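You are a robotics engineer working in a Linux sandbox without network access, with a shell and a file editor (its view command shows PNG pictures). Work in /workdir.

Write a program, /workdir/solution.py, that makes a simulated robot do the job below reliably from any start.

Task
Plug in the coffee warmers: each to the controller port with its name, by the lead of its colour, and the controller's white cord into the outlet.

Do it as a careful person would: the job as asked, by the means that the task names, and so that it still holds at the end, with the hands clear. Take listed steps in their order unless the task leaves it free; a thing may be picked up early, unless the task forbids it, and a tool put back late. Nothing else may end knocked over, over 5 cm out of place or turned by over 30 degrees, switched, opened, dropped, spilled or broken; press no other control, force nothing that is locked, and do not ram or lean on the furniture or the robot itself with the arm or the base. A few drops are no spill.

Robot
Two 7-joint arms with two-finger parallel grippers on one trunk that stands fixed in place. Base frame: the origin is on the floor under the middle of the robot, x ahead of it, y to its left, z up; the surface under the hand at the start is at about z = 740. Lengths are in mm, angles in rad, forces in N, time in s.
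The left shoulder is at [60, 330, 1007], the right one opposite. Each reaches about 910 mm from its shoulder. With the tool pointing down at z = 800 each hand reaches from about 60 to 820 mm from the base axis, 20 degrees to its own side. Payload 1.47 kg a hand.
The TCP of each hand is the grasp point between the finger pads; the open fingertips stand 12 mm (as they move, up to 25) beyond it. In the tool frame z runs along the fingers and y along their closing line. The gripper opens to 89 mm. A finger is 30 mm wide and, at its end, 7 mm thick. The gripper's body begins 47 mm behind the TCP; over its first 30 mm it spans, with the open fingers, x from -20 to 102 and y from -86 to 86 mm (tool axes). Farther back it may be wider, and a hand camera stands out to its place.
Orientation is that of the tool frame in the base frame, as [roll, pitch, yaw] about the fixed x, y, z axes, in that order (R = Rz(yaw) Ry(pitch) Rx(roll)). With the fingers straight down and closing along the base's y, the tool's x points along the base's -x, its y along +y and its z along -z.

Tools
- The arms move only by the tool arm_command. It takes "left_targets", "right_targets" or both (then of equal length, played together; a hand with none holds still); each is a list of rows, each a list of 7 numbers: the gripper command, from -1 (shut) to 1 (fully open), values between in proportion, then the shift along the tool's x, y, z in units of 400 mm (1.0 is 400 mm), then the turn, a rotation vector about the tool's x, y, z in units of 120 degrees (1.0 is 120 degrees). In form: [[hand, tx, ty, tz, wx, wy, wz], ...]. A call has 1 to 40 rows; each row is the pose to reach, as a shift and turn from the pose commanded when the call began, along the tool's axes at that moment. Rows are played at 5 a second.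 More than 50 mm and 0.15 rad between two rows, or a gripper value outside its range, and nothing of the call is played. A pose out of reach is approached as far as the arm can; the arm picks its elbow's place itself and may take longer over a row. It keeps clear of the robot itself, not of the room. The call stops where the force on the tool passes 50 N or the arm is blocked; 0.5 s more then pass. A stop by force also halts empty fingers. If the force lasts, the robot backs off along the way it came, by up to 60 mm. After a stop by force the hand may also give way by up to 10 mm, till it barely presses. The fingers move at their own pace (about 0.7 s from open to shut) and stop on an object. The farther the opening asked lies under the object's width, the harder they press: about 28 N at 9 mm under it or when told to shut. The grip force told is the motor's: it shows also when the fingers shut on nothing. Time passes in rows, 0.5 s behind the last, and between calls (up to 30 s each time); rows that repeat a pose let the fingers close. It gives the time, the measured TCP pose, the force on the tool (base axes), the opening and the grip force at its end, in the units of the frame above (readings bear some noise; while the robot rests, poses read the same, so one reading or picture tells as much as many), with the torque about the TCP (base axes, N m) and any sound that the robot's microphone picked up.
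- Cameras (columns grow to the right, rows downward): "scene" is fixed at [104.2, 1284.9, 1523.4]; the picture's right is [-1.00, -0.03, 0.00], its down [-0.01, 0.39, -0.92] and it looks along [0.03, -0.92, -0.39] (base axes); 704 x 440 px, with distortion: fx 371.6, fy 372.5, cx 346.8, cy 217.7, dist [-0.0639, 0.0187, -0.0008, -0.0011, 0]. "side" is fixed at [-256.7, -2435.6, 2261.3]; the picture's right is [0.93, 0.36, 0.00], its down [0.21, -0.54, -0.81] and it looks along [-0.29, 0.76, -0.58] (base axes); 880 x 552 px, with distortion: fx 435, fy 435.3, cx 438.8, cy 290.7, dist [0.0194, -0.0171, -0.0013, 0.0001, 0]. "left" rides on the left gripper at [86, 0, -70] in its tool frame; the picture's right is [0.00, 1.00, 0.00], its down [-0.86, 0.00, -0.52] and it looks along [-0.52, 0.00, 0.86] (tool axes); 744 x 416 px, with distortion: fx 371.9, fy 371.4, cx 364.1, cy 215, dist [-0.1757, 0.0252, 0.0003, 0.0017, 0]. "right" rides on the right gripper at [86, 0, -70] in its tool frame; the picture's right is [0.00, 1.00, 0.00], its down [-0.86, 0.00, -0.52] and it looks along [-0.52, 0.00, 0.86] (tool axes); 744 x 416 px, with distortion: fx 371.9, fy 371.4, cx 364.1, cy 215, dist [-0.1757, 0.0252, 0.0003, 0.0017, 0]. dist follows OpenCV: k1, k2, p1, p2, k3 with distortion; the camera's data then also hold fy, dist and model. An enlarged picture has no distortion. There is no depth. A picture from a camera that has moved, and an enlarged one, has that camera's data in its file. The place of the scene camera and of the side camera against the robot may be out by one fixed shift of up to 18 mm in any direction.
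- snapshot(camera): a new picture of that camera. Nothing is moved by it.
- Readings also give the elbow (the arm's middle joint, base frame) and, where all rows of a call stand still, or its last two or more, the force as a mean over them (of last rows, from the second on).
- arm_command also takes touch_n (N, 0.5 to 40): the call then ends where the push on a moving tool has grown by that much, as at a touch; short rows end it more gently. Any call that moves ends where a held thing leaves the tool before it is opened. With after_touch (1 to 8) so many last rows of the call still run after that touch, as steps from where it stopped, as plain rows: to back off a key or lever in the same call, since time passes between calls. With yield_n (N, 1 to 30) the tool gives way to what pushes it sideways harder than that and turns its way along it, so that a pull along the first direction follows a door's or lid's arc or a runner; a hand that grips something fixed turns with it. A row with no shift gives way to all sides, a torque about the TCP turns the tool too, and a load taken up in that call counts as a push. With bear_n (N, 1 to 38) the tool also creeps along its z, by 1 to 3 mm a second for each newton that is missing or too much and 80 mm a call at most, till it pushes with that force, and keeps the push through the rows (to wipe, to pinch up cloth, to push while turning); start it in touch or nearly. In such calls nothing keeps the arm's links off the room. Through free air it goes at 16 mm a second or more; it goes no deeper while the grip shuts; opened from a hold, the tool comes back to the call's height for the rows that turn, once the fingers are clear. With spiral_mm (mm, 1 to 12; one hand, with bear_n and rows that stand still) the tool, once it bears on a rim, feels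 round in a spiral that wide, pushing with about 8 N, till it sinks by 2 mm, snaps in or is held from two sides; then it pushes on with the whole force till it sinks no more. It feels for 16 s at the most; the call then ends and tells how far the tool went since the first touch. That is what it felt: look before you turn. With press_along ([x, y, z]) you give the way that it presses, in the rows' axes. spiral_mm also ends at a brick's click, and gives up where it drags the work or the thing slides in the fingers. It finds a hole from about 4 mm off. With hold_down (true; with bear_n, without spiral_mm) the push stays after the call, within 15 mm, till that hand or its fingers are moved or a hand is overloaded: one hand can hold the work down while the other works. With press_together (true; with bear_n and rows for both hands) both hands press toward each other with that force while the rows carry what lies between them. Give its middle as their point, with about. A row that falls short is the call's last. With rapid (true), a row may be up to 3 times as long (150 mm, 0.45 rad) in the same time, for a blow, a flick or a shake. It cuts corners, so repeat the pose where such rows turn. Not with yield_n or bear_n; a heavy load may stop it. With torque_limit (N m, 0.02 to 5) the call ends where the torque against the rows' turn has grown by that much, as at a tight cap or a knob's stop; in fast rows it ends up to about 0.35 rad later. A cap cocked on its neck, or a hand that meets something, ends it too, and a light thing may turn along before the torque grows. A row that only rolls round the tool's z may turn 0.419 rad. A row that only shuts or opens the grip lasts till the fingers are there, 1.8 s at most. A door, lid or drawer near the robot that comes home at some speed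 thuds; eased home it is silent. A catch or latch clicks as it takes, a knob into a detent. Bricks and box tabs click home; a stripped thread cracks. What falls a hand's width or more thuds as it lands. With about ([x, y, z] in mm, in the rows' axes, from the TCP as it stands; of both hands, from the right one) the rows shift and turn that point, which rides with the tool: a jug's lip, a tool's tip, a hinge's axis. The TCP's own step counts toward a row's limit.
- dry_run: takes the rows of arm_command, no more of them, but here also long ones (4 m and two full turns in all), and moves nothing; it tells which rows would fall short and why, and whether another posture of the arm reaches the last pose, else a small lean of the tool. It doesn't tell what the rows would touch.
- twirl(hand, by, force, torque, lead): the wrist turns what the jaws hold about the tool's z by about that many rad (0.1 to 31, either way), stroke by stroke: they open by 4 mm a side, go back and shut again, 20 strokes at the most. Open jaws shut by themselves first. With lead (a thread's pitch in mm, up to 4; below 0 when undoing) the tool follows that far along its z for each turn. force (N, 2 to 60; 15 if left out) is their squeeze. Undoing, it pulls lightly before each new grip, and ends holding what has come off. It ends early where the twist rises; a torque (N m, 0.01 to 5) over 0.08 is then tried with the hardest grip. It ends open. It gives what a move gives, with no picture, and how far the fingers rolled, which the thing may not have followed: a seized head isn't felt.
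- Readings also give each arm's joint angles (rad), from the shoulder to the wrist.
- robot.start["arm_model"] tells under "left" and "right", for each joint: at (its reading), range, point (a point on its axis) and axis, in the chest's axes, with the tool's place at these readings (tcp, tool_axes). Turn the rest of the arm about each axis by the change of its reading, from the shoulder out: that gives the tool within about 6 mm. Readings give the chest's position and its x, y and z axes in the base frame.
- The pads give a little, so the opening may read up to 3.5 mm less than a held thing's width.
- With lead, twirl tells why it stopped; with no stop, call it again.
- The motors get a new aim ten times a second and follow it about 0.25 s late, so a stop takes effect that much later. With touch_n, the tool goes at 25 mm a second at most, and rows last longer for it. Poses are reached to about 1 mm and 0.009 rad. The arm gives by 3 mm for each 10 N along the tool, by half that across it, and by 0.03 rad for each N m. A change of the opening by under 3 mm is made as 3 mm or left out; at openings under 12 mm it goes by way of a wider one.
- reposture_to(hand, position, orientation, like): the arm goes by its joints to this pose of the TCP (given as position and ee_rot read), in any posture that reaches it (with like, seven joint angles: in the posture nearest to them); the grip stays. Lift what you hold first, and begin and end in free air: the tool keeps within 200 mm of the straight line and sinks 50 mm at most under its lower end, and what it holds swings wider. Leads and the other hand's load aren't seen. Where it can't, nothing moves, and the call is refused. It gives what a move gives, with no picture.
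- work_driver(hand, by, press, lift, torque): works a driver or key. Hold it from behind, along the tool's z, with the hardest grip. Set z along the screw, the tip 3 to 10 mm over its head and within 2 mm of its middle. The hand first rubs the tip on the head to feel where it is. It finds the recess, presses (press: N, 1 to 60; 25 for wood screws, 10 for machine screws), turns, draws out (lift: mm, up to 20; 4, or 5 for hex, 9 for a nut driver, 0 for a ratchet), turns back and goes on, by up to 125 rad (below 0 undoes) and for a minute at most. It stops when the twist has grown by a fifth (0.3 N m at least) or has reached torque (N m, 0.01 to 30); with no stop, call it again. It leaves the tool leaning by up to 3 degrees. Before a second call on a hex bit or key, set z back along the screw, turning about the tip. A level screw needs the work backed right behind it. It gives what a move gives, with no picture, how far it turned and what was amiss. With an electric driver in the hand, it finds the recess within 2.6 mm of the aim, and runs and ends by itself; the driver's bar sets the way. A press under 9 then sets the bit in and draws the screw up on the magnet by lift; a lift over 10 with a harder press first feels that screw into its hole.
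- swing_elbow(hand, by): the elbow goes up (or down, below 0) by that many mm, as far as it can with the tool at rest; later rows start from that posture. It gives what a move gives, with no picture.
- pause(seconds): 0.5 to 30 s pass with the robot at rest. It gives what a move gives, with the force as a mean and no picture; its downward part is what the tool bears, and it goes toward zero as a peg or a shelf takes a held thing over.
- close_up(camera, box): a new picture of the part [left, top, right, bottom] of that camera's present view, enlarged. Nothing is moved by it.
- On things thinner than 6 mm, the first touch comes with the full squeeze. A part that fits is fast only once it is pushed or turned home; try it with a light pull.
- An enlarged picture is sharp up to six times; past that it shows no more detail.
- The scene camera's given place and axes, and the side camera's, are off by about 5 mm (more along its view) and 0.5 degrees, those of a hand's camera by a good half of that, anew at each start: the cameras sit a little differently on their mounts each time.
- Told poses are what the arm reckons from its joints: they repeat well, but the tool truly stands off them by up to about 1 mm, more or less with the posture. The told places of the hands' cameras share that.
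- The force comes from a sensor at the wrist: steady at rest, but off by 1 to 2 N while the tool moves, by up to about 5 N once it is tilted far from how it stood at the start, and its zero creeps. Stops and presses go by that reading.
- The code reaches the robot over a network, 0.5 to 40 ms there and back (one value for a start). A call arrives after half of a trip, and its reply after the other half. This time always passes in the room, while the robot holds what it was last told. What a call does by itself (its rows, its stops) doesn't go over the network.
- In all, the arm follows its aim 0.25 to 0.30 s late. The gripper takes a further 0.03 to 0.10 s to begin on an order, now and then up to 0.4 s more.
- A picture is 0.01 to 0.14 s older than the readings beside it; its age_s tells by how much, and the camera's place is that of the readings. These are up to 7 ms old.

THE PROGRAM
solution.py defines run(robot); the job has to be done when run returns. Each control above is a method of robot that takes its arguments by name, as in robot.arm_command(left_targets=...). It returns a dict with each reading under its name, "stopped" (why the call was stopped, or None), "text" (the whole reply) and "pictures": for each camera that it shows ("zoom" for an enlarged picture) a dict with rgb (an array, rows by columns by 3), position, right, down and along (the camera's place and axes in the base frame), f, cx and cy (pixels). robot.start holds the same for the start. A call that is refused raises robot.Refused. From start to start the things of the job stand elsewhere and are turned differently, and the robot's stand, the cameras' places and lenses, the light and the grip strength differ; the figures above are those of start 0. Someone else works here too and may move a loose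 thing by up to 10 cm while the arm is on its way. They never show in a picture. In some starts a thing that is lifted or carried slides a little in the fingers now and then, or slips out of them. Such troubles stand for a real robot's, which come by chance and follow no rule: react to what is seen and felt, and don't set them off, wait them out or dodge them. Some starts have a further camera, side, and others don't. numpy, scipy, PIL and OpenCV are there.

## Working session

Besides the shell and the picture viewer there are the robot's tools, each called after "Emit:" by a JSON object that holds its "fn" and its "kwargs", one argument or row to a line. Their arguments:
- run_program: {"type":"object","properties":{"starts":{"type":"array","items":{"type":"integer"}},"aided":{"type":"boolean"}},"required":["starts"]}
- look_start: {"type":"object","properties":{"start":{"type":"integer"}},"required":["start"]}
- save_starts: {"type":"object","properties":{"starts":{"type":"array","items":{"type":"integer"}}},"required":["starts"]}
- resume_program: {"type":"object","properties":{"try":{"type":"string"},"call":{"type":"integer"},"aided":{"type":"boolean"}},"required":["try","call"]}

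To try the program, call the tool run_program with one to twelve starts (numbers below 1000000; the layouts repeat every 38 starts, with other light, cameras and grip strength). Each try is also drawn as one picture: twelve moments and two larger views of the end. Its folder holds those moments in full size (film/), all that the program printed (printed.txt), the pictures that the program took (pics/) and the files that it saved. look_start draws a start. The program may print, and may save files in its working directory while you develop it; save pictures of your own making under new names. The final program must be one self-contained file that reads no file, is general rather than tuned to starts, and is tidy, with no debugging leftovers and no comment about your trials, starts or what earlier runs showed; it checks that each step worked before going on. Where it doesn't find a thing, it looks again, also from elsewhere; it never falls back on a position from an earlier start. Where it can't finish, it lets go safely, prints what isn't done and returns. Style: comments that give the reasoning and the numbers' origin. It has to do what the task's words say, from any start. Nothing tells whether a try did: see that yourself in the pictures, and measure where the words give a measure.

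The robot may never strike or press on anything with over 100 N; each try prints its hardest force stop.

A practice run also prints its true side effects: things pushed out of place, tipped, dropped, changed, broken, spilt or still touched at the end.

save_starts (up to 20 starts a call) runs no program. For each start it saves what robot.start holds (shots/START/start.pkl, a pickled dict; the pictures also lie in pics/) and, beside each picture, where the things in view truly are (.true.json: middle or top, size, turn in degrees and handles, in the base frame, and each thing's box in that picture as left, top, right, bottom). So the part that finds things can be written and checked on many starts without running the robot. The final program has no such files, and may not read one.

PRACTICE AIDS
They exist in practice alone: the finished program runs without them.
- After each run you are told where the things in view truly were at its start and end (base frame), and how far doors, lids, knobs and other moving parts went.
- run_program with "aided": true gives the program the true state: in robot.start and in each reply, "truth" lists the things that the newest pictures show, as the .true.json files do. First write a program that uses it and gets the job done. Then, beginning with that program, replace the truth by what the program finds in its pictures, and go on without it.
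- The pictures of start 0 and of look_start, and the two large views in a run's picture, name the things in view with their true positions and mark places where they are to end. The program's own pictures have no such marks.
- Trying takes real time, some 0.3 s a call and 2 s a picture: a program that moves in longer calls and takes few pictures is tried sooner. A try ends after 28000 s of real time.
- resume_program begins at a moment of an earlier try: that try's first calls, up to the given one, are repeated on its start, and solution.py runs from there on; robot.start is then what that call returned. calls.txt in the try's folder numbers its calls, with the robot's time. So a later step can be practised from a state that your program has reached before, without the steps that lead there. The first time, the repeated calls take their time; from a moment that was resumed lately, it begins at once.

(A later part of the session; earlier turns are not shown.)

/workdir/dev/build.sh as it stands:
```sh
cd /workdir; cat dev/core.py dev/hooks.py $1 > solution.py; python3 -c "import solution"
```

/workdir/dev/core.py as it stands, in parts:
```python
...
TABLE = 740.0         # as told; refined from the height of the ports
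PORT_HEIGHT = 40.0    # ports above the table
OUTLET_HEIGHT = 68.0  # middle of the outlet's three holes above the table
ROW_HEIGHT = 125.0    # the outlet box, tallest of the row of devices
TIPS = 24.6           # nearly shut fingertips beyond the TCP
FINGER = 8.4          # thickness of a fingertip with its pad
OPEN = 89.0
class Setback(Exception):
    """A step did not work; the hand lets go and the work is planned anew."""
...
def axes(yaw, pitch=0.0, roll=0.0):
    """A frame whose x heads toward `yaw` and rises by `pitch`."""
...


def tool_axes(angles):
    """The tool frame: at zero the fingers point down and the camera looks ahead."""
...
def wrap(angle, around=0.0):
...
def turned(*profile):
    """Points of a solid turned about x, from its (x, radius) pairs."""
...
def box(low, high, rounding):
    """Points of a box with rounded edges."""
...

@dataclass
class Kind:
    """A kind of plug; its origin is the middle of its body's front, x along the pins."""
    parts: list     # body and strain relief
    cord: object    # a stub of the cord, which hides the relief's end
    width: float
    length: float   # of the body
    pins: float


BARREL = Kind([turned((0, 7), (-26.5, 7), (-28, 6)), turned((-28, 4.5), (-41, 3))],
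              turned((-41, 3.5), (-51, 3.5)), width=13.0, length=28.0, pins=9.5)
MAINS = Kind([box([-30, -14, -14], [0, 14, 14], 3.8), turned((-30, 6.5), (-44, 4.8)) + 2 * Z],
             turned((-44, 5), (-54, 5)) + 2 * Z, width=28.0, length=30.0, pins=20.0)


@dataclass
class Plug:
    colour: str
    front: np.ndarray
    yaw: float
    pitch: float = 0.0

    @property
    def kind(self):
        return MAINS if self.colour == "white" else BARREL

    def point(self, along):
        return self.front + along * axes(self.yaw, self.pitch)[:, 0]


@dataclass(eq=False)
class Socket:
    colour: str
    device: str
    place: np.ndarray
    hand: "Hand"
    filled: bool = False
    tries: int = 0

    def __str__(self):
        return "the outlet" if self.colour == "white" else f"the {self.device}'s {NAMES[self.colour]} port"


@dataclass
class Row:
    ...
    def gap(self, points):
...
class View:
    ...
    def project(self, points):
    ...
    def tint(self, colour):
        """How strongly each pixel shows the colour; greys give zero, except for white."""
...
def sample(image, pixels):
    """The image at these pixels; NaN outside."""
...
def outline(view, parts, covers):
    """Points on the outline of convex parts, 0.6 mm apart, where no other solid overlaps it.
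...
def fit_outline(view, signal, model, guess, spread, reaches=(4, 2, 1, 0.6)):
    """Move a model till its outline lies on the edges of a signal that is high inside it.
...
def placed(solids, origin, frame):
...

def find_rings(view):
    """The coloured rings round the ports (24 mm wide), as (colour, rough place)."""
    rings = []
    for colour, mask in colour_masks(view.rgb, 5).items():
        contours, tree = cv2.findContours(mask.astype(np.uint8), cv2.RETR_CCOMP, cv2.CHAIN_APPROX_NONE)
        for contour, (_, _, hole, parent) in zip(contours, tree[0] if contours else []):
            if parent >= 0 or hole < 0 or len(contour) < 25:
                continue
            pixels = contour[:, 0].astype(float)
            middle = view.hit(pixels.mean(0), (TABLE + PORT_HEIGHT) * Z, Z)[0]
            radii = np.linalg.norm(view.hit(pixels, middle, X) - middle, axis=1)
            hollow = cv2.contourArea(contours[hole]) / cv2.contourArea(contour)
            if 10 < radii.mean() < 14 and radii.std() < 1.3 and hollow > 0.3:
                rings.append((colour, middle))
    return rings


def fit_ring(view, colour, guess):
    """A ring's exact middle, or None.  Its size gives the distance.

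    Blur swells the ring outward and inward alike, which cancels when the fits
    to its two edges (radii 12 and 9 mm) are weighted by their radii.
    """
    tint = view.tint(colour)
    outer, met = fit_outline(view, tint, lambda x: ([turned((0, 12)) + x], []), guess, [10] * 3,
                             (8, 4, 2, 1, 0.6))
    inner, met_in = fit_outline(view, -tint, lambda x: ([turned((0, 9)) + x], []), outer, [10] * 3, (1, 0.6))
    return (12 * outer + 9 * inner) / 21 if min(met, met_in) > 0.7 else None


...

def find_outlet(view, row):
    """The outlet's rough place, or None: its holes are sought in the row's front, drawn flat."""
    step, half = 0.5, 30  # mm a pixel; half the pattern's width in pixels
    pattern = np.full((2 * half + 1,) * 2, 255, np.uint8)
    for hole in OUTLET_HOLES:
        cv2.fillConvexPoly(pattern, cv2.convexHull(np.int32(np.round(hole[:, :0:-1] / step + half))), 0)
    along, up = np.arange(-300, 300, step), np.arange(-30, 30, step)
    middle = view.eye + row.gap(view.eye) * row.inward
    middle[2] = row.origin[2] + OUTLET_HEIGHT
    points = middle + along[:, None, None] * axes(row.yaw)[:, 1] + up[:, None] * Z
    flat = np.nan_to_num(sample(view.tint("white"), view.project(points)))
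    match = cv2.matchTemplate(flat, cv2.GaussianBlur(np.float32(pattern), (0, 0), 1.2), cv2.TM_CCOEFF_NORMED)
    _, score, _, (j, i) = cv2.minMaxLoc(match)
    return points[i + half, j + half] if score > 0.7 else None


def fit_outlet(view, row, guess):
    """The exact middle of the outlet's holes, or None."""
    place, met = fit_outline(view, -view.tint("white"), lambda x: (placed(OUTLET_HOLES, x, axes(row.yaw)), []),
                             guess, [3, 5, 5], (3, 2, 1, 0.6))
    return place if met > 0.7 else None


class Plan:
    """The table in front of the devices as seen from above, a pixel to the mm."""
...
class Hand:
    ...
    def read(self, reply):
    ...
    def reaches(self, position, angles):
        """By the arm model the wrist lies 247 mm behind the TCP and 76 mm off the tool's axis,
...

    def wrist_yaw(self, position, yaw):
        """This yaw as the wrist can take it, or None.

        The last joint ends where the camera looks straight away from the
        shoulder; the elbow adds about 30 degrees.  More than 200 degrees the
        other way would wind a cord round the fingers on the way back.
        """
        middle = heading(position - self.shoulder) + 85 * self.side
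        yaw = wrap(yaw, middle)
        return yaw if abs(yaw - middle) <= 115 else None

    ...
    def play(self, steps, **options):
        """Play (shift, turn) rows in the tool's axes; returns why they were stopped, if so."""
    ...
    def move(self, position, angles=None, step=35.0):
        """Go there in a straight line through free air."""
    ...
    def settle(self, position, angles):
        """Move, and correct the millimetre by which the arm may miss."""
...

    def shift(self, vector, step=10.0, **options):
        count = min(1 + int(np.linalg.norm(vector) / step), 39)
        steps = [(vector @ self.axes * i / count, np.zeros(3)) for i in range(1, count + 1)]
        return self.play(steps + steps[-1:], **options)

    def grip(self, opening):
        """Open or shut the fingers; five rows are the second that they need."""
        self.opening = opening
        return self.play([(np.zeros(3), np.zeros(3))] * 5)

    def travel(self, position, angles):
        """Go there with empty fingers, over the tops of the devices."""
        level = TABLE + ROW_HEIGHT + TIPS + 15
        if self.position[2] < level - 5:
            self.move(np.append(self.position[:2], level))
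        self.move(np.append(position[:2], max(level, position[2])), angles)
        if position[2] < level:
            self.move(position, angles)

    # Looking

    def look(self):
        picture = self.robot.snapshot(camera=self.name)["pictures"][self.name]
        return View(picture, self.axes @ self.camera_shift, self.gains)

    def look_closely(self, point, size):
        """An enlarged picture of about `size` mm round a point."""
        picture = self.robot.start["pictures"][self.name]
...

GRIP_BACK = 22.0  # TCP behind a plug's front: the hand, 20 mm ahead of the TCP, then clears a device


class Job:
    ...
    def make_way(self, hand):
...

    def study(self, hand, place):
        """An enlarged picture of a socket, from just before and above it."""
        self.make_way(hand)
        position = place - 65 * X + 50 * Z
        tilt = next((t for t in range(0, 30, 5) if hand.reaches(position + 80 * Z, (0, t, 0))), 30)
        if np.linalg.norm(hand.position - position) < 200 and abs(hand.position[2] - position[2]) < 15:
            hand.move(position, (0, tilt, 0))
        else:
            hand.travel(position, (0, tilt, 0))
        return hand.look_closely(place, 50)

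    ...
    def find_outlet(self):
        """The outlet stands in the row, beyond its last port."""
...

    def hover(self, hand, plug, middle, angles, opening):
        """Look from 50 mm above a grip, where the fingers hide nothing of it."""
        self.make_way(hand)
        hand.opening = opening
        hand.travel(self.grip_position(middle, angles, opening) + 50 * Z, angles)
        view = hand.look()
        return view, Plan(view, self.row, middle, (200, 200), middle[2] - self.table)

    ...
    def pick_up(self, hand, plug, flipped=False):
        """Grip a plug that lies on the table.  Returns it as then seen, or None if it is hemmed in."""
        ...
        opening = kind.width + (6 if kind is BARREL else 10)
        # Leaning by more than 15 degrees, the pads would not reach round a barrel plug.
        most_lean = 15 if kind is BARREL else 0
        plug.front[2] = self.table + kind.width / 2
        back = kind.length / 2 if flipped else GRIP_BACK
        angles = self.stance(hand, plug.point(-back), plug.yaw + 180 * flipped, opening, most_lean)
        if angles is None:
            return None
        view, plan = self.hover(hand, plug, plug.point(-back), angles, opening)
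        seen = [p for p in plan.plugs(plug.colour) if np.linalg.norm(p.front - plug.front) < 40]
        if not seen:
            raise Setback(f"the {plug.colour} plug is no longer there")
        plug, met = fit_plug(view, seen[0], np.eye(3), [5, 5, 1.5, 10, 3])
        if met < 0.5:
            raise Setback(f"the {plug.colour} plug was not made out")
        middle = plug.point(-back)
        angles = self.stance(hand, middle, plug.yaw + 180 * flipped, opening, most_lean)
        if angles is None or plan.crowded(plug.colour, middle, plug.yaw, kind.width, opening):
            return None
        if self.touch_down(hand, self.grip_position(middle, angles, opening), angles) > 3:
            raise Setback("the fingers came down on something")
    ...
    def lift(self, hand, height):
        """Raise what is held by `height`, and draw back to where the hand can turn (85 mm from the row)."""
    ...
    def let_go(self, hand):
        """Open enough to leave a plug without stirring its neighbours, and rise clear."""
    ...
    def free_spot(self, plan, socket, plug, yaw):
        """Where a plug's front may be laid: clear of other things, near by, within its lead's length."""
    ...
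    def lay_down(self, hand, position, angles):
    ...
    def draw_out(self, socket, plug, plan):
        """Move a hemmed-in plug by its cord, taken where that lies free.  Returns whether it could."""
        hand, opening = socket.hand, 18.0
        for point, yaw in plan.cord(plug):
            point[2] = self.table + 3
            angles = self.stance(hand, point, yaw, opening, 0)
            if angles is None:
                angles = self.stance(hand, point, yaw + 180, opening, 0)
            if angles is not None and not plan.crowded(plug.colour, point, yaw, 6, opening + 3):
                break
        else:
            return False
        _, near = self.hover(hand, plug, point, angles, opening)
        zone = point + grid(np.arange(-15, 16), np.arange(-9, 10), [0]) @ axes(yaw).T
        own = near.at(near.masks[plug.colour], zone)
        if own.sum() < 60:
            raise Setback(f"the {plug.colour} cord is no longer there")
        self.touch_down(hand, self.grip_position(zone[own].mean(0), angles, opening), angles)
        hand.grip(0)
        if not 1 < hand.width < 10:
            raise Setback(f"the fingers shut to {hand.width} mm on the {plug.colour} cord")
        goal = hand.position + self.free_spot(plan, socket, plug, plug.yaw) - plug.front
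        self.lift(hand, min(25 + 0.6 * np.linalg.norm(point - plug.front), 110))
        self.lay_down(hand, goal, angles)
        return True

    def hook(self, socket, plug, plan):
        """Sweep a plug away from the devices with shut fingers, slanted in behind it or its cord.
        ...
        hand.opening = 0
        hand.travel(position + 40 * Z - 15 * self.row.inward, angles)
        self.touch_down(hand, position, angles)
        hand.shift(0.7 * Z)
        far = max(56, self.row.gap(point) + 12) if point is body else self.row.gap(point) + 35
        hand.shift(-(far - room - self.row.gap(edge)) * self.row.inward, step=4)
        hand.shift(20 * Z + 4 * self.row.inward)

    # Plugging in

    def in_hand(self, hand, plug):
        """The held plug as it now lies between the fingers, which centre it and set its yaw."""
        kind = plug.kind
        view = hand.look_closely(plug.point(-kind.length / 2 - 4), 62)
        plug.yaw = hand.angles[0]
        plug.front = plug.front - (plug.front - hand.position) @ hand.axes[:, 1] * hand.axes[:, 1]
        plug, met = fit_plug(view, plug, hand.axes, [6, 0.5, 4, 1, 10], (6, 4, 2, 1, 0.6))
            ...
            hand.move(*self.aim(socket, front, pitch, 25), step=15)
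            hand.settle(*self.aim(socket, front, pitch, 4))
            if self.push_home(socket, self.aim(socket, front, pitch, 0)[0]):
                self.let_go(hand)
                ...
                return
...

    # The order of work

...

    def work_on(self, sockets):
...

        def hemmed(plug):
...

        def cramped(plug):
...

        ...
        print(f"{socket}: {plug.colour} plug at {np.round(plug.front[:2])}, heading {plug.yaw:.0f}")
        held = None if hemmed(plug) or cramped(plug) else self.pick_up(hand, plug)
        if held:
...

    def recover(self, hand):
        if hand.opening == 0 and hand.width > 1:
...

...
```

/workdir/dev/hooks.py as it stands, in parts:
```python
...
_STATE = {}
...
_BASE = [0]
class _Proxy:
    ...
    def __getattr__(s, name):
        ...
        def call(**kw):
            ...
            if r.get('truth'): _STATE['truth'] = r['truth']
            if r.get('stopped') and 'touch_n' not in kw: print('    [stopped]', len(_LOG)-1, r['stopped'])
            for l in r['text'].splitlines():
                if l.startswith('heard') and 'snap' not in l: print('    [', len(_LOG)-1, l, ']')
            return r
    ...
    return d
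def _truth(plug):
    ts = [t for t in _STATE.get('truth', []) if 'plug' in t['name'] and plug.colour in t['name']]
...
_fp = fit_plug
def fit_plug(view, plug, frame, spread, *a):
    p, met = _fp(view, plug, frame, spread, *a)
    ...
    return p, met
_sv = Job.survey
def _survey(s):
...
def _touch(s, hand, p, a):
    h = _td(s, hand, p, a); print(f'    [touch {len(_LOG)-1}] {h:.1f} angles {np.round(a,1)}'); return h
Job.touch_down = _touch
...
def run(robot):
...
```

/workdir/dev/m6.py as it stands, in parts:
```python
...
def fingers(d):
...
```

```bash
cd /workdir && cp dev/core.py dev/core_v1.py && python3 - <<'EOF'
s=open('dev/core.py').read()
def rep(a,b,n=1):
    global s
    assert s.count(a)==n,(a,s.count(a))
    s=s.replace(a,b)
def between(a,b,new):
    global s
    i=s.index(a); j=s.index(b,i); s=s[:i]+new+s[j:]

rep("OUTLET_HEIGHT = 68.0  # middle of the outlet's three holes above the table","OUTLET_HEIGHT = 69.0  # the outlet's axis above the table")
rep("TIPS = 24.6           # nearly shut fingertips beyond the TCP","TIPS = 25.3           # nearly shut fingertips beyond the TCP")
between('@dataclass\nclass Kind:','@dataclass\nclass Plug:','''@dataclass
class Kind:
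    """A kind of plug; its origin is the middle of its body's front, x along the pins."""
    body: object
    relief: object
    cord: object    # a stub of the cord, which hides the relief's end
    layers: list    # what a hand camera sees of it from behind, the farthest first
    width: float
    length: float   # of the body
    neck: float     # the relief's width
    pins: float


def barrel_kind():
    shoulder, end = (-28.8, 6.0), (-40.8, 3.0)
    body, relief = turned((0, 6.4), shoulder), turned((-28.8, 4.5), end)
    layers = [body, turned(shoulder), relief, turned(end)]
    return Kind(body, relief, turned((-40.8, 1.5), (-51, 2.5)), layers, 13.0, 28.8, 9.0, 9.5)


def mains_kind():
    end = (-46, 4.7)
    body, relief = box([-30.2, -13.8, -14], [0, 13.8, 14], 3.8), turned((-30.2, 6.2), end) + 1.5 * Z
    blades = [box([0, y - 0.75, 1], [17, y + 0.75, 7.2], 0.5) for y in (-6.35, 6.35)]
    layers = blades + [body, relief, turned(end) + 1.5 * Z]
    return Kind(body, relief, turned((-46, 3.5), (-56, 4.5)) + 1.5 * Z, layers, 28.0, 30.2, 12.4, 20.0)


BARREL, MAINS = barrel_kind(), mains_kind()


''')
rep('''    tries: int = 0

''','''    tries: int = 0

    @property
    def kind(self):
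        return MAINS if self.colour == "white" else BARREL

''')
between('def fit_plug(','def find_rings','''def fit_lying(view, plug):
    """Refine the pose of a plug on the table; returns it and the share of its outline that was met."""
    def pose(x):
        return Plug(plug.colour, plug.front + x[:3], plug.yaw + x[3], plug.pitch + x[4])

    def model(x):
        p = pose(x)
        *parts, cord = placed([p.kind.body, p.kind.relief, p.kind.cord], p.front, axes(p.yaw, p.pitch))
        return parts, [cord]

    x, met = fit_outline(view, view.tint(plug.colour), model, np.zeros(5), [5, 5, 1.5, 10, 3])
    return pose(x), met


def fit_from_behind(view, kind, front, frame, spread):
    """How far a plug stands from a guessed pose, and how strong the edges along its outline then are.

    The offset is (x, y, z of its front, pitch) in `frame`, expected within
    `spread`.  Between the fingers the plug is in deep shadow, so edges are
    taken in the logarithm of the colours, whichever way they run.  Many fit
    nearly as well as the right ones, so a crowd of poses is bred toward the best.
    """
    solids = placed(kind.layers + [kind.cord], front, frame)
    points, normals = [], []
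    for k, layer in enumerate(kind.layers):
        a, b, share, normal = outline(view, solids[k:k + 1], solids[k + 1:])
        points.append(layer[a] + (layer[b] - layer[a]) * share[:, None])
        normals.append(normal)
    points, normals = np.concatenate(points), np.concatenate(normals)
    # Edge strength across eight directions, stacked into one picture.
    shades = np.log(cv2.GaussianBlur(view.rgb, (0, 0), 1.2) + 8)
    across, down = (cv2.Sobel(shades, -1, *order) * 0.15 for order in ((1, 0), (0, 1)))
    strength = np.concatenate([np.linalg.norm(across * np.cos(a) + down * np.sin(a), axis=2) ** 0.5
                               for a in np.arange(8) * np.pi / 8]).astype(np.float32)
    direction = np.rint(np.arctan2(normals[:, 1], normals[:, 0]) * 8 / np.pi) % 8

    def score(poses):
        turn = np.radians(poses[:, 3, None, None])
        moved = poses[:, None, :3] + points * np.where(Y, 1, np.cos(turn)) - np.cross(Y, points) * np.sin(turn)
        pixels = view.project(moved @ frame.T + front)
        pixels[..., 1] = pixels[..., 1].clip(0, len(shades) - 1) + direction * len(shades)
        return np.nan_to_num(sample(strength, pixels)).mean(1)

    random = np.random.default_rng(0)
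    crowd = np.r_[np.zeros((1, 4)), random.normal(size=(6000, 4)) * spread]
    for generation in range(8):
        best = crowd[np.argsort(0.004 * ((crowd / spread) ** 2).sum(1) - score(crowd))[:60]]
        a, b, c = best[random.integers(60, size=(3, 1500))]
        jitter = random.normal(size=a.shape) * [0.4, 0.2, 0.4, 1] * 0.7 ** generation
        crowd = np.r_[best, a + (b - c) * random.random((1500, 1)) / 2 + jitter]
    return best[0], score(best[:1])[0]


''')
rep("to its two edges (radii 12 and 9 mm) are weighted by their radii.","to its two edges are weighted by their radii.")
between('    outer, met = fit_outline(view, tint','def find_outlet(view','''    big, small = 12.2, 9.15
    outer, met = fit_outline(view, tint, lambda x: ([turned((0, big)) + x], []), guess, [10] * 3,
                             (8, 4, 2, 1, 0.6))
    inner, met_in = fit_outline(view, -tint, lambda x: ([turned((0, small)) + x], []), outer, [10] * 3, (1, 0.6))
    return (big * outer + small * inner) / (big + small) if min(met, met_in) > 0.7 else None


# Two slots 12.7 mm apart and the earth hole 12 mm under them, about the axis of a seated plug.
OUTLET_HOLES = [box([-0.01, y - 1.2, 1.4], [0.01, y + 1.2, 8.6], 0.01) for y in (-6.35, 6.35)]
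OUTLET_HOLES.append(turned((0, 2.7)) - 7 * Z)


''')
rep('"""The exact middle of the outlet\'s holes, or None."""','"""The outlet\'s exact place, or None.  Its plate is about flush with the row."""')
rep("guess, [3, 5, 5], (3, 2, 1, 0.6))","guess - row.inward, [0.3, 5, 5], (3, 2, 1, 0.6))")

between('    def shift(self, vector','    def grip(self','''    def shift(self, vector, step=10.0, turn=np.zeros(3), **options):
        """Shift (and turn by a rotation vector) from the pose last commanded, not from the one reached."""
        count = min(1 + int(np.linalg.norm(vector) / step), 39)
        steps = [(vector @ self.axes * i / count, turn @ self.axes * i / count) for i in range(1, count + 1)]
        return self.play(steps + steps[-1:], **options)

''')
between('    def travel(self','    # Looking','''    def within_reach(self, position, angles):
        """That place, drawn back from the devices as far as the arm's length demands."""
        return next((position - back * X for back in range(0, 150, 5) if self.reaches(position - back * X, angles)),
                    position)

    def travel(self, position, angles):
        """Go there with empty fingers, over the tops of the devices."""
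        level = TABLE + ROW_HEIGHT + TIPS + 15
        if self.position[2] < level - 5:
            self.move(self.within_reach(np.append(self.position[:2], level), self.angles))
        if position[2] < level:
            self.move(self.within_reach(np.append(position[:2], level), angles), angles)
        self.move(position, angles)

''')
rep('''        view = hand.look()
        return view, Plan(view, self.row, middle, (200, 200), middle[2] - self.table)''','''        return Plan(hand.look(), self.row, middle, (200, 200), middle[2] - self.table)''')
rep("        view, plan = self.hover(hand, plug, plug.point(-back), angles, opening)","        plan = self.hover(hand, plug.point(-back), angles, opening)")
rep("    def hover(self, hand, plug, middle, angles, opening):","    def hover(self, hand, middle, angles, opening):")
rep("_, near = self.hover(hand, plug, point, angles, opening)","near = self.hover(hand, point, angles, opening)")
rep("        plug, met = fit_plug(view, seen[0], np.eye(3), [5, 5, 1.5, 10, 3])","        plug, met = fit_lying(hand.look_closely(seen[0].point(-kind.length / 2), 80), seen[0])")

between('    # Plugging in','    # The order of work','''    def turn_round(self, socket, plug, plan):
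        """Turn a plug that points where the wrist cannot follow, gripping it the other way round."""
        hand = socket.hand
        plug = self.pick_up(hand, plug, flipped=True)
        if plug is None:
            return False
        # Of the turns that the wrist can make, the one that leaves the plug best for the next grip.
        turns = [t for t in range(-150, 151, 10) if hand.wrist_yaw(hand.position, hand.angles[0] + t, 15) is not None
                 and abs(hand.wrist_yaw(hand.position, hand.angles[0] + t) - hand.angles[0] - t) < 1]
        turn = min(turns, key=lambda t: abs(wrap(plug.yaw + t - 60 * hand.side)) + 0.2 * abs(t))
        goal = self.free_spot(plan, socket, plug, plug.yaw + turn) - plug.kind.length / 2 * axes(plug.yaw + turn)[:, 0]
        self.lift(hand, 30)
        self.lay_down(hand, goal, (hand.angles[0] + turn, 0, 0))
        return True

    # Plugging in

    def in_hand(self, hand, kind, front, pitch):
        """Where the held plug's front now is in the tool frame, and its pitch against the hand."""
        if abs(hand.width - kind.width) > 2.5:
            raise Setback("the plug has left the fingers")
        frame = hand.axes @ tool_axes((0, 0, 0)) @ axes(0, pitch)
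        place = hand.position + hand.axes @ (front * [1, 0, 1])  # the fingers centre it
        view = hand.look_closely(place - (kind.length / 2 + 2) * frame[:, 0], 62)
        offset, strength = fit_from_behind(view, kind, place, frame, [3.5, 0.3, 3.5, 7])
        if strength < PLAIN:
            raise Setback("the held plug was not made out")
        return (place + frame @ offset[:3] - hand.position) @ hand.axes, pitch + offset[3]

    def aim(self, socket, front, pitch):
        """The tool pose at which a held plug's pins just reach the socket; `front` is in the tool frame."""
        hand, kind = socket.hand, socket.kind
        pins = front + tool_axes((0, 0, 0)) @ axes(0, pitch)[:, 0] * kind.pins
        # Leaning toward the device, the hand would soon touch it; the socket takes up the rest.
        tilt = max(-pitch, -3)
        # A round plug may be rolled, which brings the wrist nearer to its shoulder.
        for roll in range(0, 31 if kind is BARREL else 1, 5):
            angles = np.array([self.row.yaw, tilt, -roll * hand.side])
            position = socket.place - tool_axes(angles) @ pins
            if hand.reaches(position + kind.pins * self.row.inward, angles):
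                break
        return position, angles

    def push_home(self, socket, mouth, angles):
        """Push till the plug snaps in; at the TCP's place `mouth` its pins just reach the socket.

        Returns how deep the hand got.  The arm gives like a spring of 2.5 N a mm
        and dips as it does, so each step also sets the hand upright again and
        yields to what the socket pushes sideways.
        """
        hand, inward, pins = socket.hand, self.row.inward, socket.kind.pins
        hand.sounds, rest = "", hand.force

        def step(ahead):
            force = hand.force - rest
            give = np.clip(0.08 * (force - force @ inward * inward), -1, 1)
            upright = Rotation.from_matrix(tool_axes(angles) @ hand.axes.T).as_rotvec(degrees=True)
            stopped = hand.shift(ahead * inward + give, step=1.5, turn=0.7 * upright)
            return stopped

        hand.shift(((mouth - hand.position) @ inward + pins) * inward, step=1.0, touch_n=4)
        for _ in range(30):
            depth, push = (hand.position - mouth) @ inward, (rest - hand.force) @ inward
            print(f"    push {push:.1f} depth {depth:.1f} side {np.round((hand.force - rest)[1:], 1)} {np.round((hand.position - mouth)[1:], 1)} tilt {hand.angles[1]:.1f} {hand.sounds}")
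            # Plugs take up to 35 N.  Deeper than the pins are long, the plug is sliding in the fingers.
            if "snap" in hand.sounds or push > (41 if depth > 2.5 else 14) or depth > pins + 3 or step(2.0):
                break
        for _ in range(6):
            push = (rest - hand.force) @ inward
            if push < 2:
                break
            step(-push / 3.2)
        return depth

    def insert(self, socket, plug, plan):
        """Carry the plug that has just been gripped to the socket and push it home."""
        hand, kind, inward = socket.hand, socket.kind, self.row.inward
        front, pitch = (plug.front - hand.position) @ hand.axes, 0.0
        self.lift(hand, 55)
        mouth, angles = self.aim(socket, front * [1, 0, 1], pitch)
        hand.move(np.append((mouth - 45 * inward)[:2], hand.position[2]), angles, step=25)
        # Should the pins miss, they are tried a little to each side.
        for miss in (0 * Z, 1.5 * Z, -2 * Z, 2 * Y, -2 * Y):
            hand.move(mouth - 22 * inward, angles, step=10)
            front, pitch = self.in_hand(hand, kind, front, pitch)
            print(f"    held at {np.round(front, 1)} pitch {pitch:.1f}")
            # It has to stand out of the fingers (15 mm), lie well between their tips and about level.
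            if -front[0] < 17.5 or front[2] > TIPS - 1 or not -14 < pitch < (9 if kind is BARREL else 5):
                break
            mouth, angles = self.aim(socket, front, pitch)
            hand.settle(mouth + miss - 4 * inward, angles)
            if self.push_home(socket, mouth + miss, angles) > 2.5 or "snap" in hand.sounds:
                self.let_go(hand)
                return
            hand.shift(-5 * inward)
        goal = self.free_spot(plan, socket, Plug(plug.colour, socket.place - 110 * inward, 0), 0) - GRIP_BACK * X
        self.lay_down(hand, goal, (self.row.yaw, 0, 0))
        raise Setback(f"the {plug.colour} plug did not go in and was laid down")

    def standoff(self, socket):
        """How far the plug in this socket still stands out, or None if there is none."""
        kind, frame = socket.kind, axes(self.row.yaw)
        guess = socket.place - kind.pins / 3 * self.row.inward
        view = self.study(socket.hand, socket.place - 20 * self.row.inward, 70)
        offset, strength = fit_from_behind(view, kind, guess, frame, [kind.pins / 2, 0.7, 0.7, 2])
        print(f"    standoff {kind.pins / 3 - offset[0]:.1f} {np.round(offset[1:], 1)} strength {strength:.2f}")
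        return kind.pins / 3 - offset[0] if strength > PLAIN else None

    def press_home(self, socket, out):
        """Push a plug that stands `out` mm out by its shoulder, the fingers astride its relief.

        This takes no friction, so it works where the plug has slid in the grip.
        """
        hand, kind, inward = socket.hand, socket.kind, self.row.inward
        mouth, angles = self.aim(socket, np.array([-kind.length - 15, 0, TIPS - kind.width / 2 - 2]), 0)
        start = mouth + (kind.pins - out - 3) * inward
        hand.opening = kind.width + 14
        hand.move(start + 40 * Z, angles)
        hand.settle(start, angles)
        hand.grip(kind.neck + 1)
        self.push_home(socket, mouth, angles)
        hand.shift(-2 * inward)
        self.let_go(hand)

    def check(self, socket):
        """See whether this socket's plug is home, and press it home if it is only part of the way in."""
        out = self.standoff(socket)
        for _ in range(2):
            if out is not None and out > 1.8:
                self.press_home(socket, out)
                out = self.standoff(socket)
        socket.filled = out is not None and out <= 1.8

''')
rep('''    def wrist_yaw(self, position, yaw):''','''    def wrist_yaw(self, position, yaw, margin=0.0):''')
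rep("return yaw if abs(yaw - middle) <= 115 else None","return yaw if abs(yaw - middle) <= 115 - margin else None")
rep("GRIP_BACK = 22.0  # TCP behind a plug's front: the hand, 20 mm ahead of the TCP, then clears a device\n","GRIP_BACK = 22.0  # TCP behind a plug's front: the hand, 20 mm ahead of the TCP, then clears a device\nPLAIN = 0.27      # strength of the edges along a plug that is really there\n")
rep("    def study(self, hand, place):\n        \"\"\"An enlarged picture of a socket, from just before and above it.\"\"\"\n        self.make_way(hand)\n        position = place - 65 * X + 50 * Z","    def study(self, hand, place, size=50):\n        \"\"\"An enlarged picture of a socket, from just before and above it.\"\"\"\n        self.make_way(hand)\n        hand.opening = OPEN\n        position = place - 65 * X + 55 * Z")
rep("        return hand.look_closely(place, 50)","        return hand.look_closely(place, size)")
rep("abs(hand.position[2] - position[2]) < 15:","abs(hand.position[2] - position[2]) < 20:")
between('        held = None if hemmed(plug)','    def recover(','''        if not hemmed(plug) and not cramped(plug):
            if hand.wrist_yaw(plug.front, plug.yaw) is None:
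                if self.turn_round(socket, plug, plan):
                    return
            elif held := self.pick_up(hand, plug):
                self.insert(socket, held, plan)
                self.check(socket)
                return
        if self.row.gap(plug.point(-GRIP_BACK)) < 52 and not hemmed(plug) or not self.draw_out(socket, plug, plan):
            self.hook(socket, plug, plan)

''')
open('dev/core.py','w').write(s)

h=open('dev/hooks.py').read()
i=h.index('def _truth('); j=h.index('_sv = Job.survey')
h=h[:i]+'''def _n(): return _BASE[0] + len(_LOG) - 1
def _truth(kind, front, frame):
    ts = [t for t in _STATE.get('truth', []) if 'plug' in t['name']]
    c = front + frame[:, 0] * (-15.7 if kind is BARREL else -13)
    if not ts: return ''
    t = min(ts, key=lambda t: np.linalg.norm(c - t['centre']))
    return f"err {np.round((c - t['centre']) @ frame, 1)} tilt {t['tilt']}"
_fp = fit_lying
def fit_lying(view, plug):
    p, met = _fp(view, plug)
    print(f'    [lying {_n()}] {np.round(p.front,1)} yaw {p.yaw:.1f} pitch {p.pitch:.1f} met {met:.2f}', _truth(p.kind, p.front, axes(p.yaw, p.pitch)))
    return p, met
_fb = fit_from_behind
def fit_from_behind(view, kind, front, frame, spread):
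    o, st = _fb(view, kind, front, frame, spread)
    print(f'    [behind {_n()}] {np.round(o,1)} strength {st:.2f}', _truth(kind, front + frame @ o[:3], frame @ axes(0, o[3])))
    return o, st
for _name in ('draw_out', 'hook', 'turn_round', 'press_home', 'lay_down'):
    if hasattr(Job, _name):
        def _w(s, *a, _f=getattr(Job, _name), _m=_name, **k):
            print(f'    [{_m} {_n()}]'); return _f(s, *a, **k)
        setattr(Job, _name, _w)
'''+h[j:]
h=h.replace("[touch {len(_LOG)-1}]","[touch {_n()}]").replace("print('    [stopped]', len(_LOG)-1,","print('    [stopped]', _n(),").replace("print('    [', len(_LOG)-1, l, ']')","print('    [', _n(), l, ']')")
open('dev/hooks.py','w').write(h)
EOF
sh dev/build.sh
```

```text
(no output)
```

Emit:
{"fn": "run_program", "kwargs": {
  "starts": [0,1,9],
  "aided": true
}}

```text
start 0: the program ran to its end; ended at 508 s after 345 calls; force stops 0; side effects: none; picture: runs/011_start0/film.png
truly, at the start (base frame, mm): green lead middle [573.0, 193.0, 743.0]; green plug middle [573.0, 507.0, 746.0], turned -6.0 degrees; green plug middle [573.0, -121.0, 746.0], turned -172.0 degrees; orange lead middle [445.0, 160.0, 743.0]; orange plug middle [473.0, 474.0, 746.0], turned -20.0 degrees; orange plug middle [419.0, -155.0, 746.0], turned 177.0 degrees; blue lead middle [626.0, 155.0, 743.0]; blue plug middle [647.0, 466.0, 746.0], turned -12.0 degrees; blue plug middle [607.0, -156.0, 746.0], turned 180.0 degrees; white mains cord middle [625.0, -221.0, 746.0]; white mains plug middle [608.0, -289.0, 754.0], turned -86.0 degrees
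truly, at the end (base frame, mm): green lead middle [573.0, 228.0, 755.0]; green plug middle [684.0, 475.0, 780.0], turned -60.0 degrees; green plug middle [685.0, 8.0, 780.0], turned -123.0 degrees; orange lead middle [560.0, 97.0, 758.0]; orange plug middle [684.0, 315.0, 780.0], turned 14.0 degrees; orange plug middle [684.0, -128.0, 780.0], turned -136.0 degrees; blue lead middle [557.0, 107.0, 754.0]; blue plug middle [684.0, 155.0, 779.0], turned 81.0 degrees; blue plug middle [683.0, -60.0, 780.0], turned -156.0 degrees; white mains cord middle [649.0, -213.0, 770.0]; white mains plug middle [687.0, -275.0, 809.0], turned -90.0 degrees; wheel housing middle [688.0, -557.0, 760.0], turned -89.0 degrees; black chute middle [555.0, -565.0, 759.0], turned -90.0 degrees; catch pan middle [647.0, -425.0, 751.0], turned -90.0 degrees; hopper cover middle [785.0, -555.0, 755.0], turned -90.0 degrees; red knob middle [535.0, -485.0, 754.0], turned -90.0 degrees
[ 0.2 -0.2] tilt -0.0 heard: snap
    [behind 296] [ 6.5 -0.3  0.3  0.5] strength 0.24 err [-0.9  1.1  0.2] tilt 90
    standoff 0.1 [-0.3  0.3  0.5] strength 0.24
[call 296] the outlet: white plug at [ 639. -601.], heading 172
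    [hook 299]
  setback: the right hand fell short of [ 663. -604.  782.]
[call 302]   setback: the right hand fell short of [ 666. -607.  905.]
[call 303] the outlet: white plug at [ 637. -595.], heading 164
    [hook 306]
  setback: the right hand fell short of [ 661. -600.  782.]
[call 309]   setback: the right hand fell short of [ 664. -602.  905.]
[call 310] the outlet: white plug at [ 679. -543.], heading -12
    [draw_out 313]
    [hook 313]
  setback: the right hand fell short of [ 673. -540.  782.]
[call 316]   setback: the right hand fell short of [ 675. -542.  905.]
[call 317] the outlet: white plug at [ 643. -533.], heading 164
    [draw_out 320]
    [hook 320]
  setback: the right hand fell short of [ 667. -538.  782.]
[call 323]   setback: the right hand fell short of [ 670. -540.  905.]
[call 324] the outlet: white plug at [ 641. -531.], heading 164
    [draw_out 327]
    [hook 327]
  setback: the right hand fell short of [ 665. -536.  782.]
[call 330]   setback: the right hand fell short of [ 668. -537.  905.]
[call 331] the outlet: white plug at [ 639. -532.], heading 167
    [draw_out 334]
    [hook 334]
  setback: the right hand fell short of [ 663. -536.  782.]
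[call 337]   setback: the right hand fell short of [ 667. -537.  905.]
[call 338] the outlet: white plug at [ 639. -529.], heading 164
    [draw_out 341]
    [hook 341]
  setback: the right hand fell short of [ 663. -534.  782.]
Traceback (most recent call last):
  File "solution.py", line 1218, in run
    try: _run(_Proxy(robot))
         ~~~~^^^^^^^^^^^^^^^
  File "solution.py", line 1146, in run
    Job(robot).run()
    ~~~~~~~~~~~~~~^^
  File "solution.py", line 1139, in run
    self.park(hand)
    ~~~~~~~~~^^^^^^
  File "solution.py", line 670, in park
    hand.travel(place, (15 * hand.side, 0, 0))
    ~~~~~~~~~~~^^^^^^^^^^^^^^^^^^^^^^^^^^^^^^^
  File "solution.py", line 611, in travel
    self.move(self.within_reach(np.append(self.position[:2], level), self.angles))
    ~~~~~~~~~^^^^^^^^^^^^^^^^^^^^^^^^^^^^^^^^^^^^^^^^^^^^^^^^^^^^^^^^^^^^^^^^^^^^^
  File "solution.py", line 582, in move
    raise Setback(f"the {self.name} hand fell short of {np.round(position)}")
<run_path>.Setback: the right hand fell short of [ 666. -535.  905.]

[cpu] 15 pics 61

start 1: the program ran to its end; ended at 490 s after 292 calls; force stops 0; side effects: none; picture: runs/011_start1/film.png
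truly, at the start (base frame, mm): green lead middle [401.0, 153.0, 743.0]; green plug middle [436.0, 465.0, 746.0], turned -9.0 degrees; green plug middle [366.0, -159.0, 746.0], turned 178.0 degrees; orange lead middle [497.0, 274.0, 743.0]; orange plug middle [501.0, 590.0, 746.0], turned -16.0 degrees; orange plug middle [493.0, -42.0, 746.0], turned -179.0 degrees; blue lead middle [538.0, 250.0, 743.0]; blue plug middle [542.0, 562.0, 746.0], turned -9.0 degrees; blue plug middle [535.0, -62.0, 746.0], turned -177.0 degrees; white mains cord middle [580.0, -149.0, 746.0]; white mains plug middle [574.0, -201.0, 754.0], turned -89.0 degrees; catch pan middle [597.0, -375.0, 751.0], turned -90.0 degrees; red knob middle [485.0, -435.0, 754.0], turned -90.0 degrees
truly, at the end (base frame, mm): green lead middle [435.0, 193.0, 748.0]; green plug middle [436.0, 465.0, 746.0], turned 170.0 degrees; green plug middle [635.0, 58.0, 780.0], turned -145.0 degrees; orange lead middle [516.0, 176.0, 748.0]; orange plug middle [501.0, 493.0, 746.0], turned 178.0 degrees; orange plug middle [634.0, -78.0, 780.0], turned 153.0 degrees; blue lead middle [542.0, 247.0, 748.0]; blue plug middle [542.0, 562.0, 746.0], turned 178.0 degrees; blue plug middle [634.0, -10.0, 780.0], turned 154.0 degrees; white mains cord middle [599.0, -168.0, 769.0]; white mains plug middle [637.0, -225.0, 809.0], turned -90.0 degrees; wheel housing middle [628.0, -511.0, 760.0], turned -86.0 degrees; black chute middle [505.0, -515.0, 759.0], turned -90.0 degrees; hopper cover middle [735.0, -505.0, 755.0], turned -90.0 degrees; catch pan middle [597.0, -375.0, 751.0], turned -90.0 degrees; red knob middle [485.0, -435.0, 754.0], turned -90.0 degrees
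[behind 243] [ 5.1 -0.   1.   1.2] strength 0.27 err [-1.2  0.1 -0.1] tilt 91
    standoff 1.6 [-0.   1.   1.2] strength 0.27
[call 243] the outlet: white plug at [ 627. -496.], heading -12
    [draw_out 246]
    [hook 246]
  setback: the right hand fell short of [ 621. -493.  781.]
[call 249]   setback: the right hand fell short of [ 624. -494.  905.]
[call 250] the outlet: white plug at [ 584. -492.], heading 166
    [draw_out 253]
    [hook 253]
  setback: the right hand fell short of [ 608. -496.  781.]
[call 256]   setback: the right hand fell short of [ 612. -497.  905.]
[call 257] the outlet: white plug at [ 585. -493.], heading 164
    [draw_out 260]
    [hook 260]
  setback: the right hand fell short of [ 609. -497.  781.]
[call 263]   setback: the right hand fell short of [ 613. -499.  905.]
[call 264] the outlet: white plug at [ 593. -491.], heading 164
    [draw_out 267]
    [hook 267]
  setback: the right hand fell short of [ 617. -495.  781.]
[call 270]   setback: the right hand fell short of [ 620. -497.  905.]
[call 271] the outlet: white plug at [ 593. -547.], heading 164
    [draw_out 274]
    [hook 274]
  setback: the right hand fell short of [ 617. -551.  781.]
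[call 277]   setback: the right hand fell short of [ 620. -556.  905.]
[call 278] the outlet: white plug at [ 589. -490.], heading 168
    [draw_out 281]
    [hook 281]
  setback: the right hand fell short of [ 613. -493.  781.]
[call 284]   setback: the right hand fell short of [ 616. -494.  905.]
[call 285] the outlet: white plug at [ 591. -489.], heading 169
    [draw_out 288]
    [hook 288]
  setback: the right hand fell short of [ 615. -492.  781.]
Traceback (most recent call last):
  File "solution.py", line 1218, in run
    try: _run(_Proxy(robot))
         ~~~~^^^^^^^^^^^^^^^
  File "solution.py", line 1146, in run
    Job(robot).run()
    ~~~~~~~~~~~~~~^^
  File "solution.py", line 1139, in run
    self.park(hand)
    ~~~~~~~~~^^^^^^
  File "solution.py", line 670, in park
    hand.travel(place, (15 * hand.side, 0, 0))
    ~~~~~~~~~~~^^^^^^^^^^^^^^^^^^^^^^^^^^^^^^^
  File "solution.py", line 611, in travel
    self.move(self.within_reach(np.append(self.position[:2], level), self.angles))
    ~~~~~~~~~^^^^^^^^^^^^^^^^^^^^^^^^^^^^^^^^^^^^^^^^^^^^^^^^^^^^^^^^^^^^^^^^^^^^^
  File "solution.py", line 582, in move
    raise Setback(f"the {self.name} hand fell short of {np.round(position)}")
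<run_path>.Setback: the right hand fell short of [ 619. -493.  905.]

[cpu] 15 pics 69

start 9: the program ran to its end; ended at 555 s after 368 calls; force stops 0; side effects: none; picture: runs/011_start9/film.png
truly, at the start (base frame, mm): green lead middle [397.0, -73.0, 743.0]; green plug middle [435.0, 238.0, 746.0], turned -9.0 degrees; green plug middle [359.0, -385.0, 746.0], turned 177.0 degrees; orange lead middle [466.0, 74.0, 743.0]; orange plug middle [434.0, 389.0, 746.0], turned 135.0 degrees; orange plug middle [475.0, -241.0, 746.0], turned 161.0 degrees; blue lead middle [528.0, 26.0, 743.0]; blue plug middle [539.0, 337.0, 746.0], turned -10.0 degrees; blue plug middle [519.0, -286.0, 746.0], turned 169.0 degrees; white mains cord middle [581.0, -346.0, 746.0]; white mains plug middle [578.0, -387.0, 754.0], turned -84.0 degrees
truly, at the end (base frame, mm): green lead middle [521.0, 90.0, 755.0]; green plug middle [635.0, 325.0, 780.0], turned 2.0 degrees; green plug middle [635.0, -142.0, 780.0], turned -168.0 degrees; orange lead middle [507.0, -60.0, 755.0]; orange plug middle [635.0, 165.0, 780.0], turned -15.0 degrees; orange plug middle [635.0, -277.0, 780.0], turned 134.0 degrees; blue lead middle [504.0, -52.0, 752.0]; blue plug middle [634.0, 5.0, 780.0], turned -3.0 degrees; blue plug middle [635.0, -210.0, 780.0], turned 158.0 degrees; white mains cord middle [599.0, -369.0, 769.0]; white mains plug middle [637.0, -425.0, 808.0], turned -90.0 degrees; wheel housing middle [612.0, -707.0, 760.0], turned -85.0 degrees; black chute middle [505.0, -715.0, 759.0], turned -90.0 degrees; catch pan middle [598.0, -575.0, 751.0], turned -90.0 degrees; red knob middle [485.0, -635.0, 754.0], turned -90.0 degrees; hopper cover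 middle [735.0, -705.0, 755.0], turned -90.0 degrees
[ 0.1 -0.3] tilt 0.5 heard: snap
    [behind 319] [ 5.6 -0.2  0.7  1.3] strength 0.26 err [-2.9 -0.4  0.4] tilt 91
    standoff 1.0 [-0.2  0.7  1.3] strength 0.26
[call 319] the outlet: white plug at [ 583. -752.], heading 169
    [hook 322]
  setback: the right hand fell short of [ 607. -755.  782.]
[call 325]   setback: the right hand fell short of [ 607. -758.  905.]
[call 326] the outlet: white plug at [ 581. -691.], heading 164
    [draw_out 329]
    [hook 329]
  setback: the right hand fell short of [ 604. -695.  782.]
[call 332]   setback: the right hand fell short of [ 607. -698.  905.]
[call 333] the outlet: white plug at [ 580. -690.], heading 166
    [draw_out 336]
    [hook 336]
  setback: the right hand fell short of [ 604. -694.  782.]
[call 339]   setback: the right hand fell short of [ 606. -697.  905.]
[call 340] the outlet: white plug at [ 582. -746.], heading 163
    [hook 343]
  setback: the right hand fell short of [ 605. -750.  782.]
[call 346]   setback: the right hand fell short of [ 607. -755.  905.]
[call 347] the outlet: white plug at [ 577. -686.], heading 164
    [draw_out 350]
    [hook 350]
  setback: the right hand fell short of [ 601. -690.  782.]
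[call 353]   setback: the right hand fell short of [ 604. -692.  905.]
[call 354] the outlet: white plug at [ 573. -689.], heading -186
    [draw_out 357]
    [hook 357]
  setback: the right hand fell short of [ 597. -691.  782.]
[call 360]   setback: the right hand fell short of [ 599. -693.  905.]
[call 361] the outlet: white plug at [ 579. -685.], heading 168
    [draw_out 364]
    [hook 364]
  setback: the right hand fell short of [ 603. -688.  782.]
Traceback (most recent call last):
  File "solution.py", line 1218, in run
    try: _run(_Proxy(robot))
         ~~~~^^^^^^^^^^^^^^^
  File "solution.py", line 1146, in run
    Job(robot).run()
    ~~~~~~~~~~~~~~^^
  File "solution.py", line 1139, in run
    self.park(hand)
    ~~~~~~~~~^^^^^^
  File "solution.py", line 670, in park
    hand.travel(place, (15 * hand.side, 0, 0))
    ~~~~~~~~~~~^^^^^^^^^^^^^^^^^^^^^^^^^^^^^^^
  File "solution.py", line 611, in travel
    self.move(self.within_reach(np.append(self.position[:2], level), self.angles))
    ~~~~~~~~~^^^^^^^^^^^^^^^^^^^^^^^^^^^^^^^^^^^^^^^^^^^^^^^^^^^^^^^^^^^^^^^^^^^^^
  File "solution.py", line 582, in move
    raise Setback(f"the {self.name} hand fell short of {np.round(position)}")
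<run_path>.Setback: the right hand fell short of [ 606. -691.  905.]

[cpu] 15 pics 66
```

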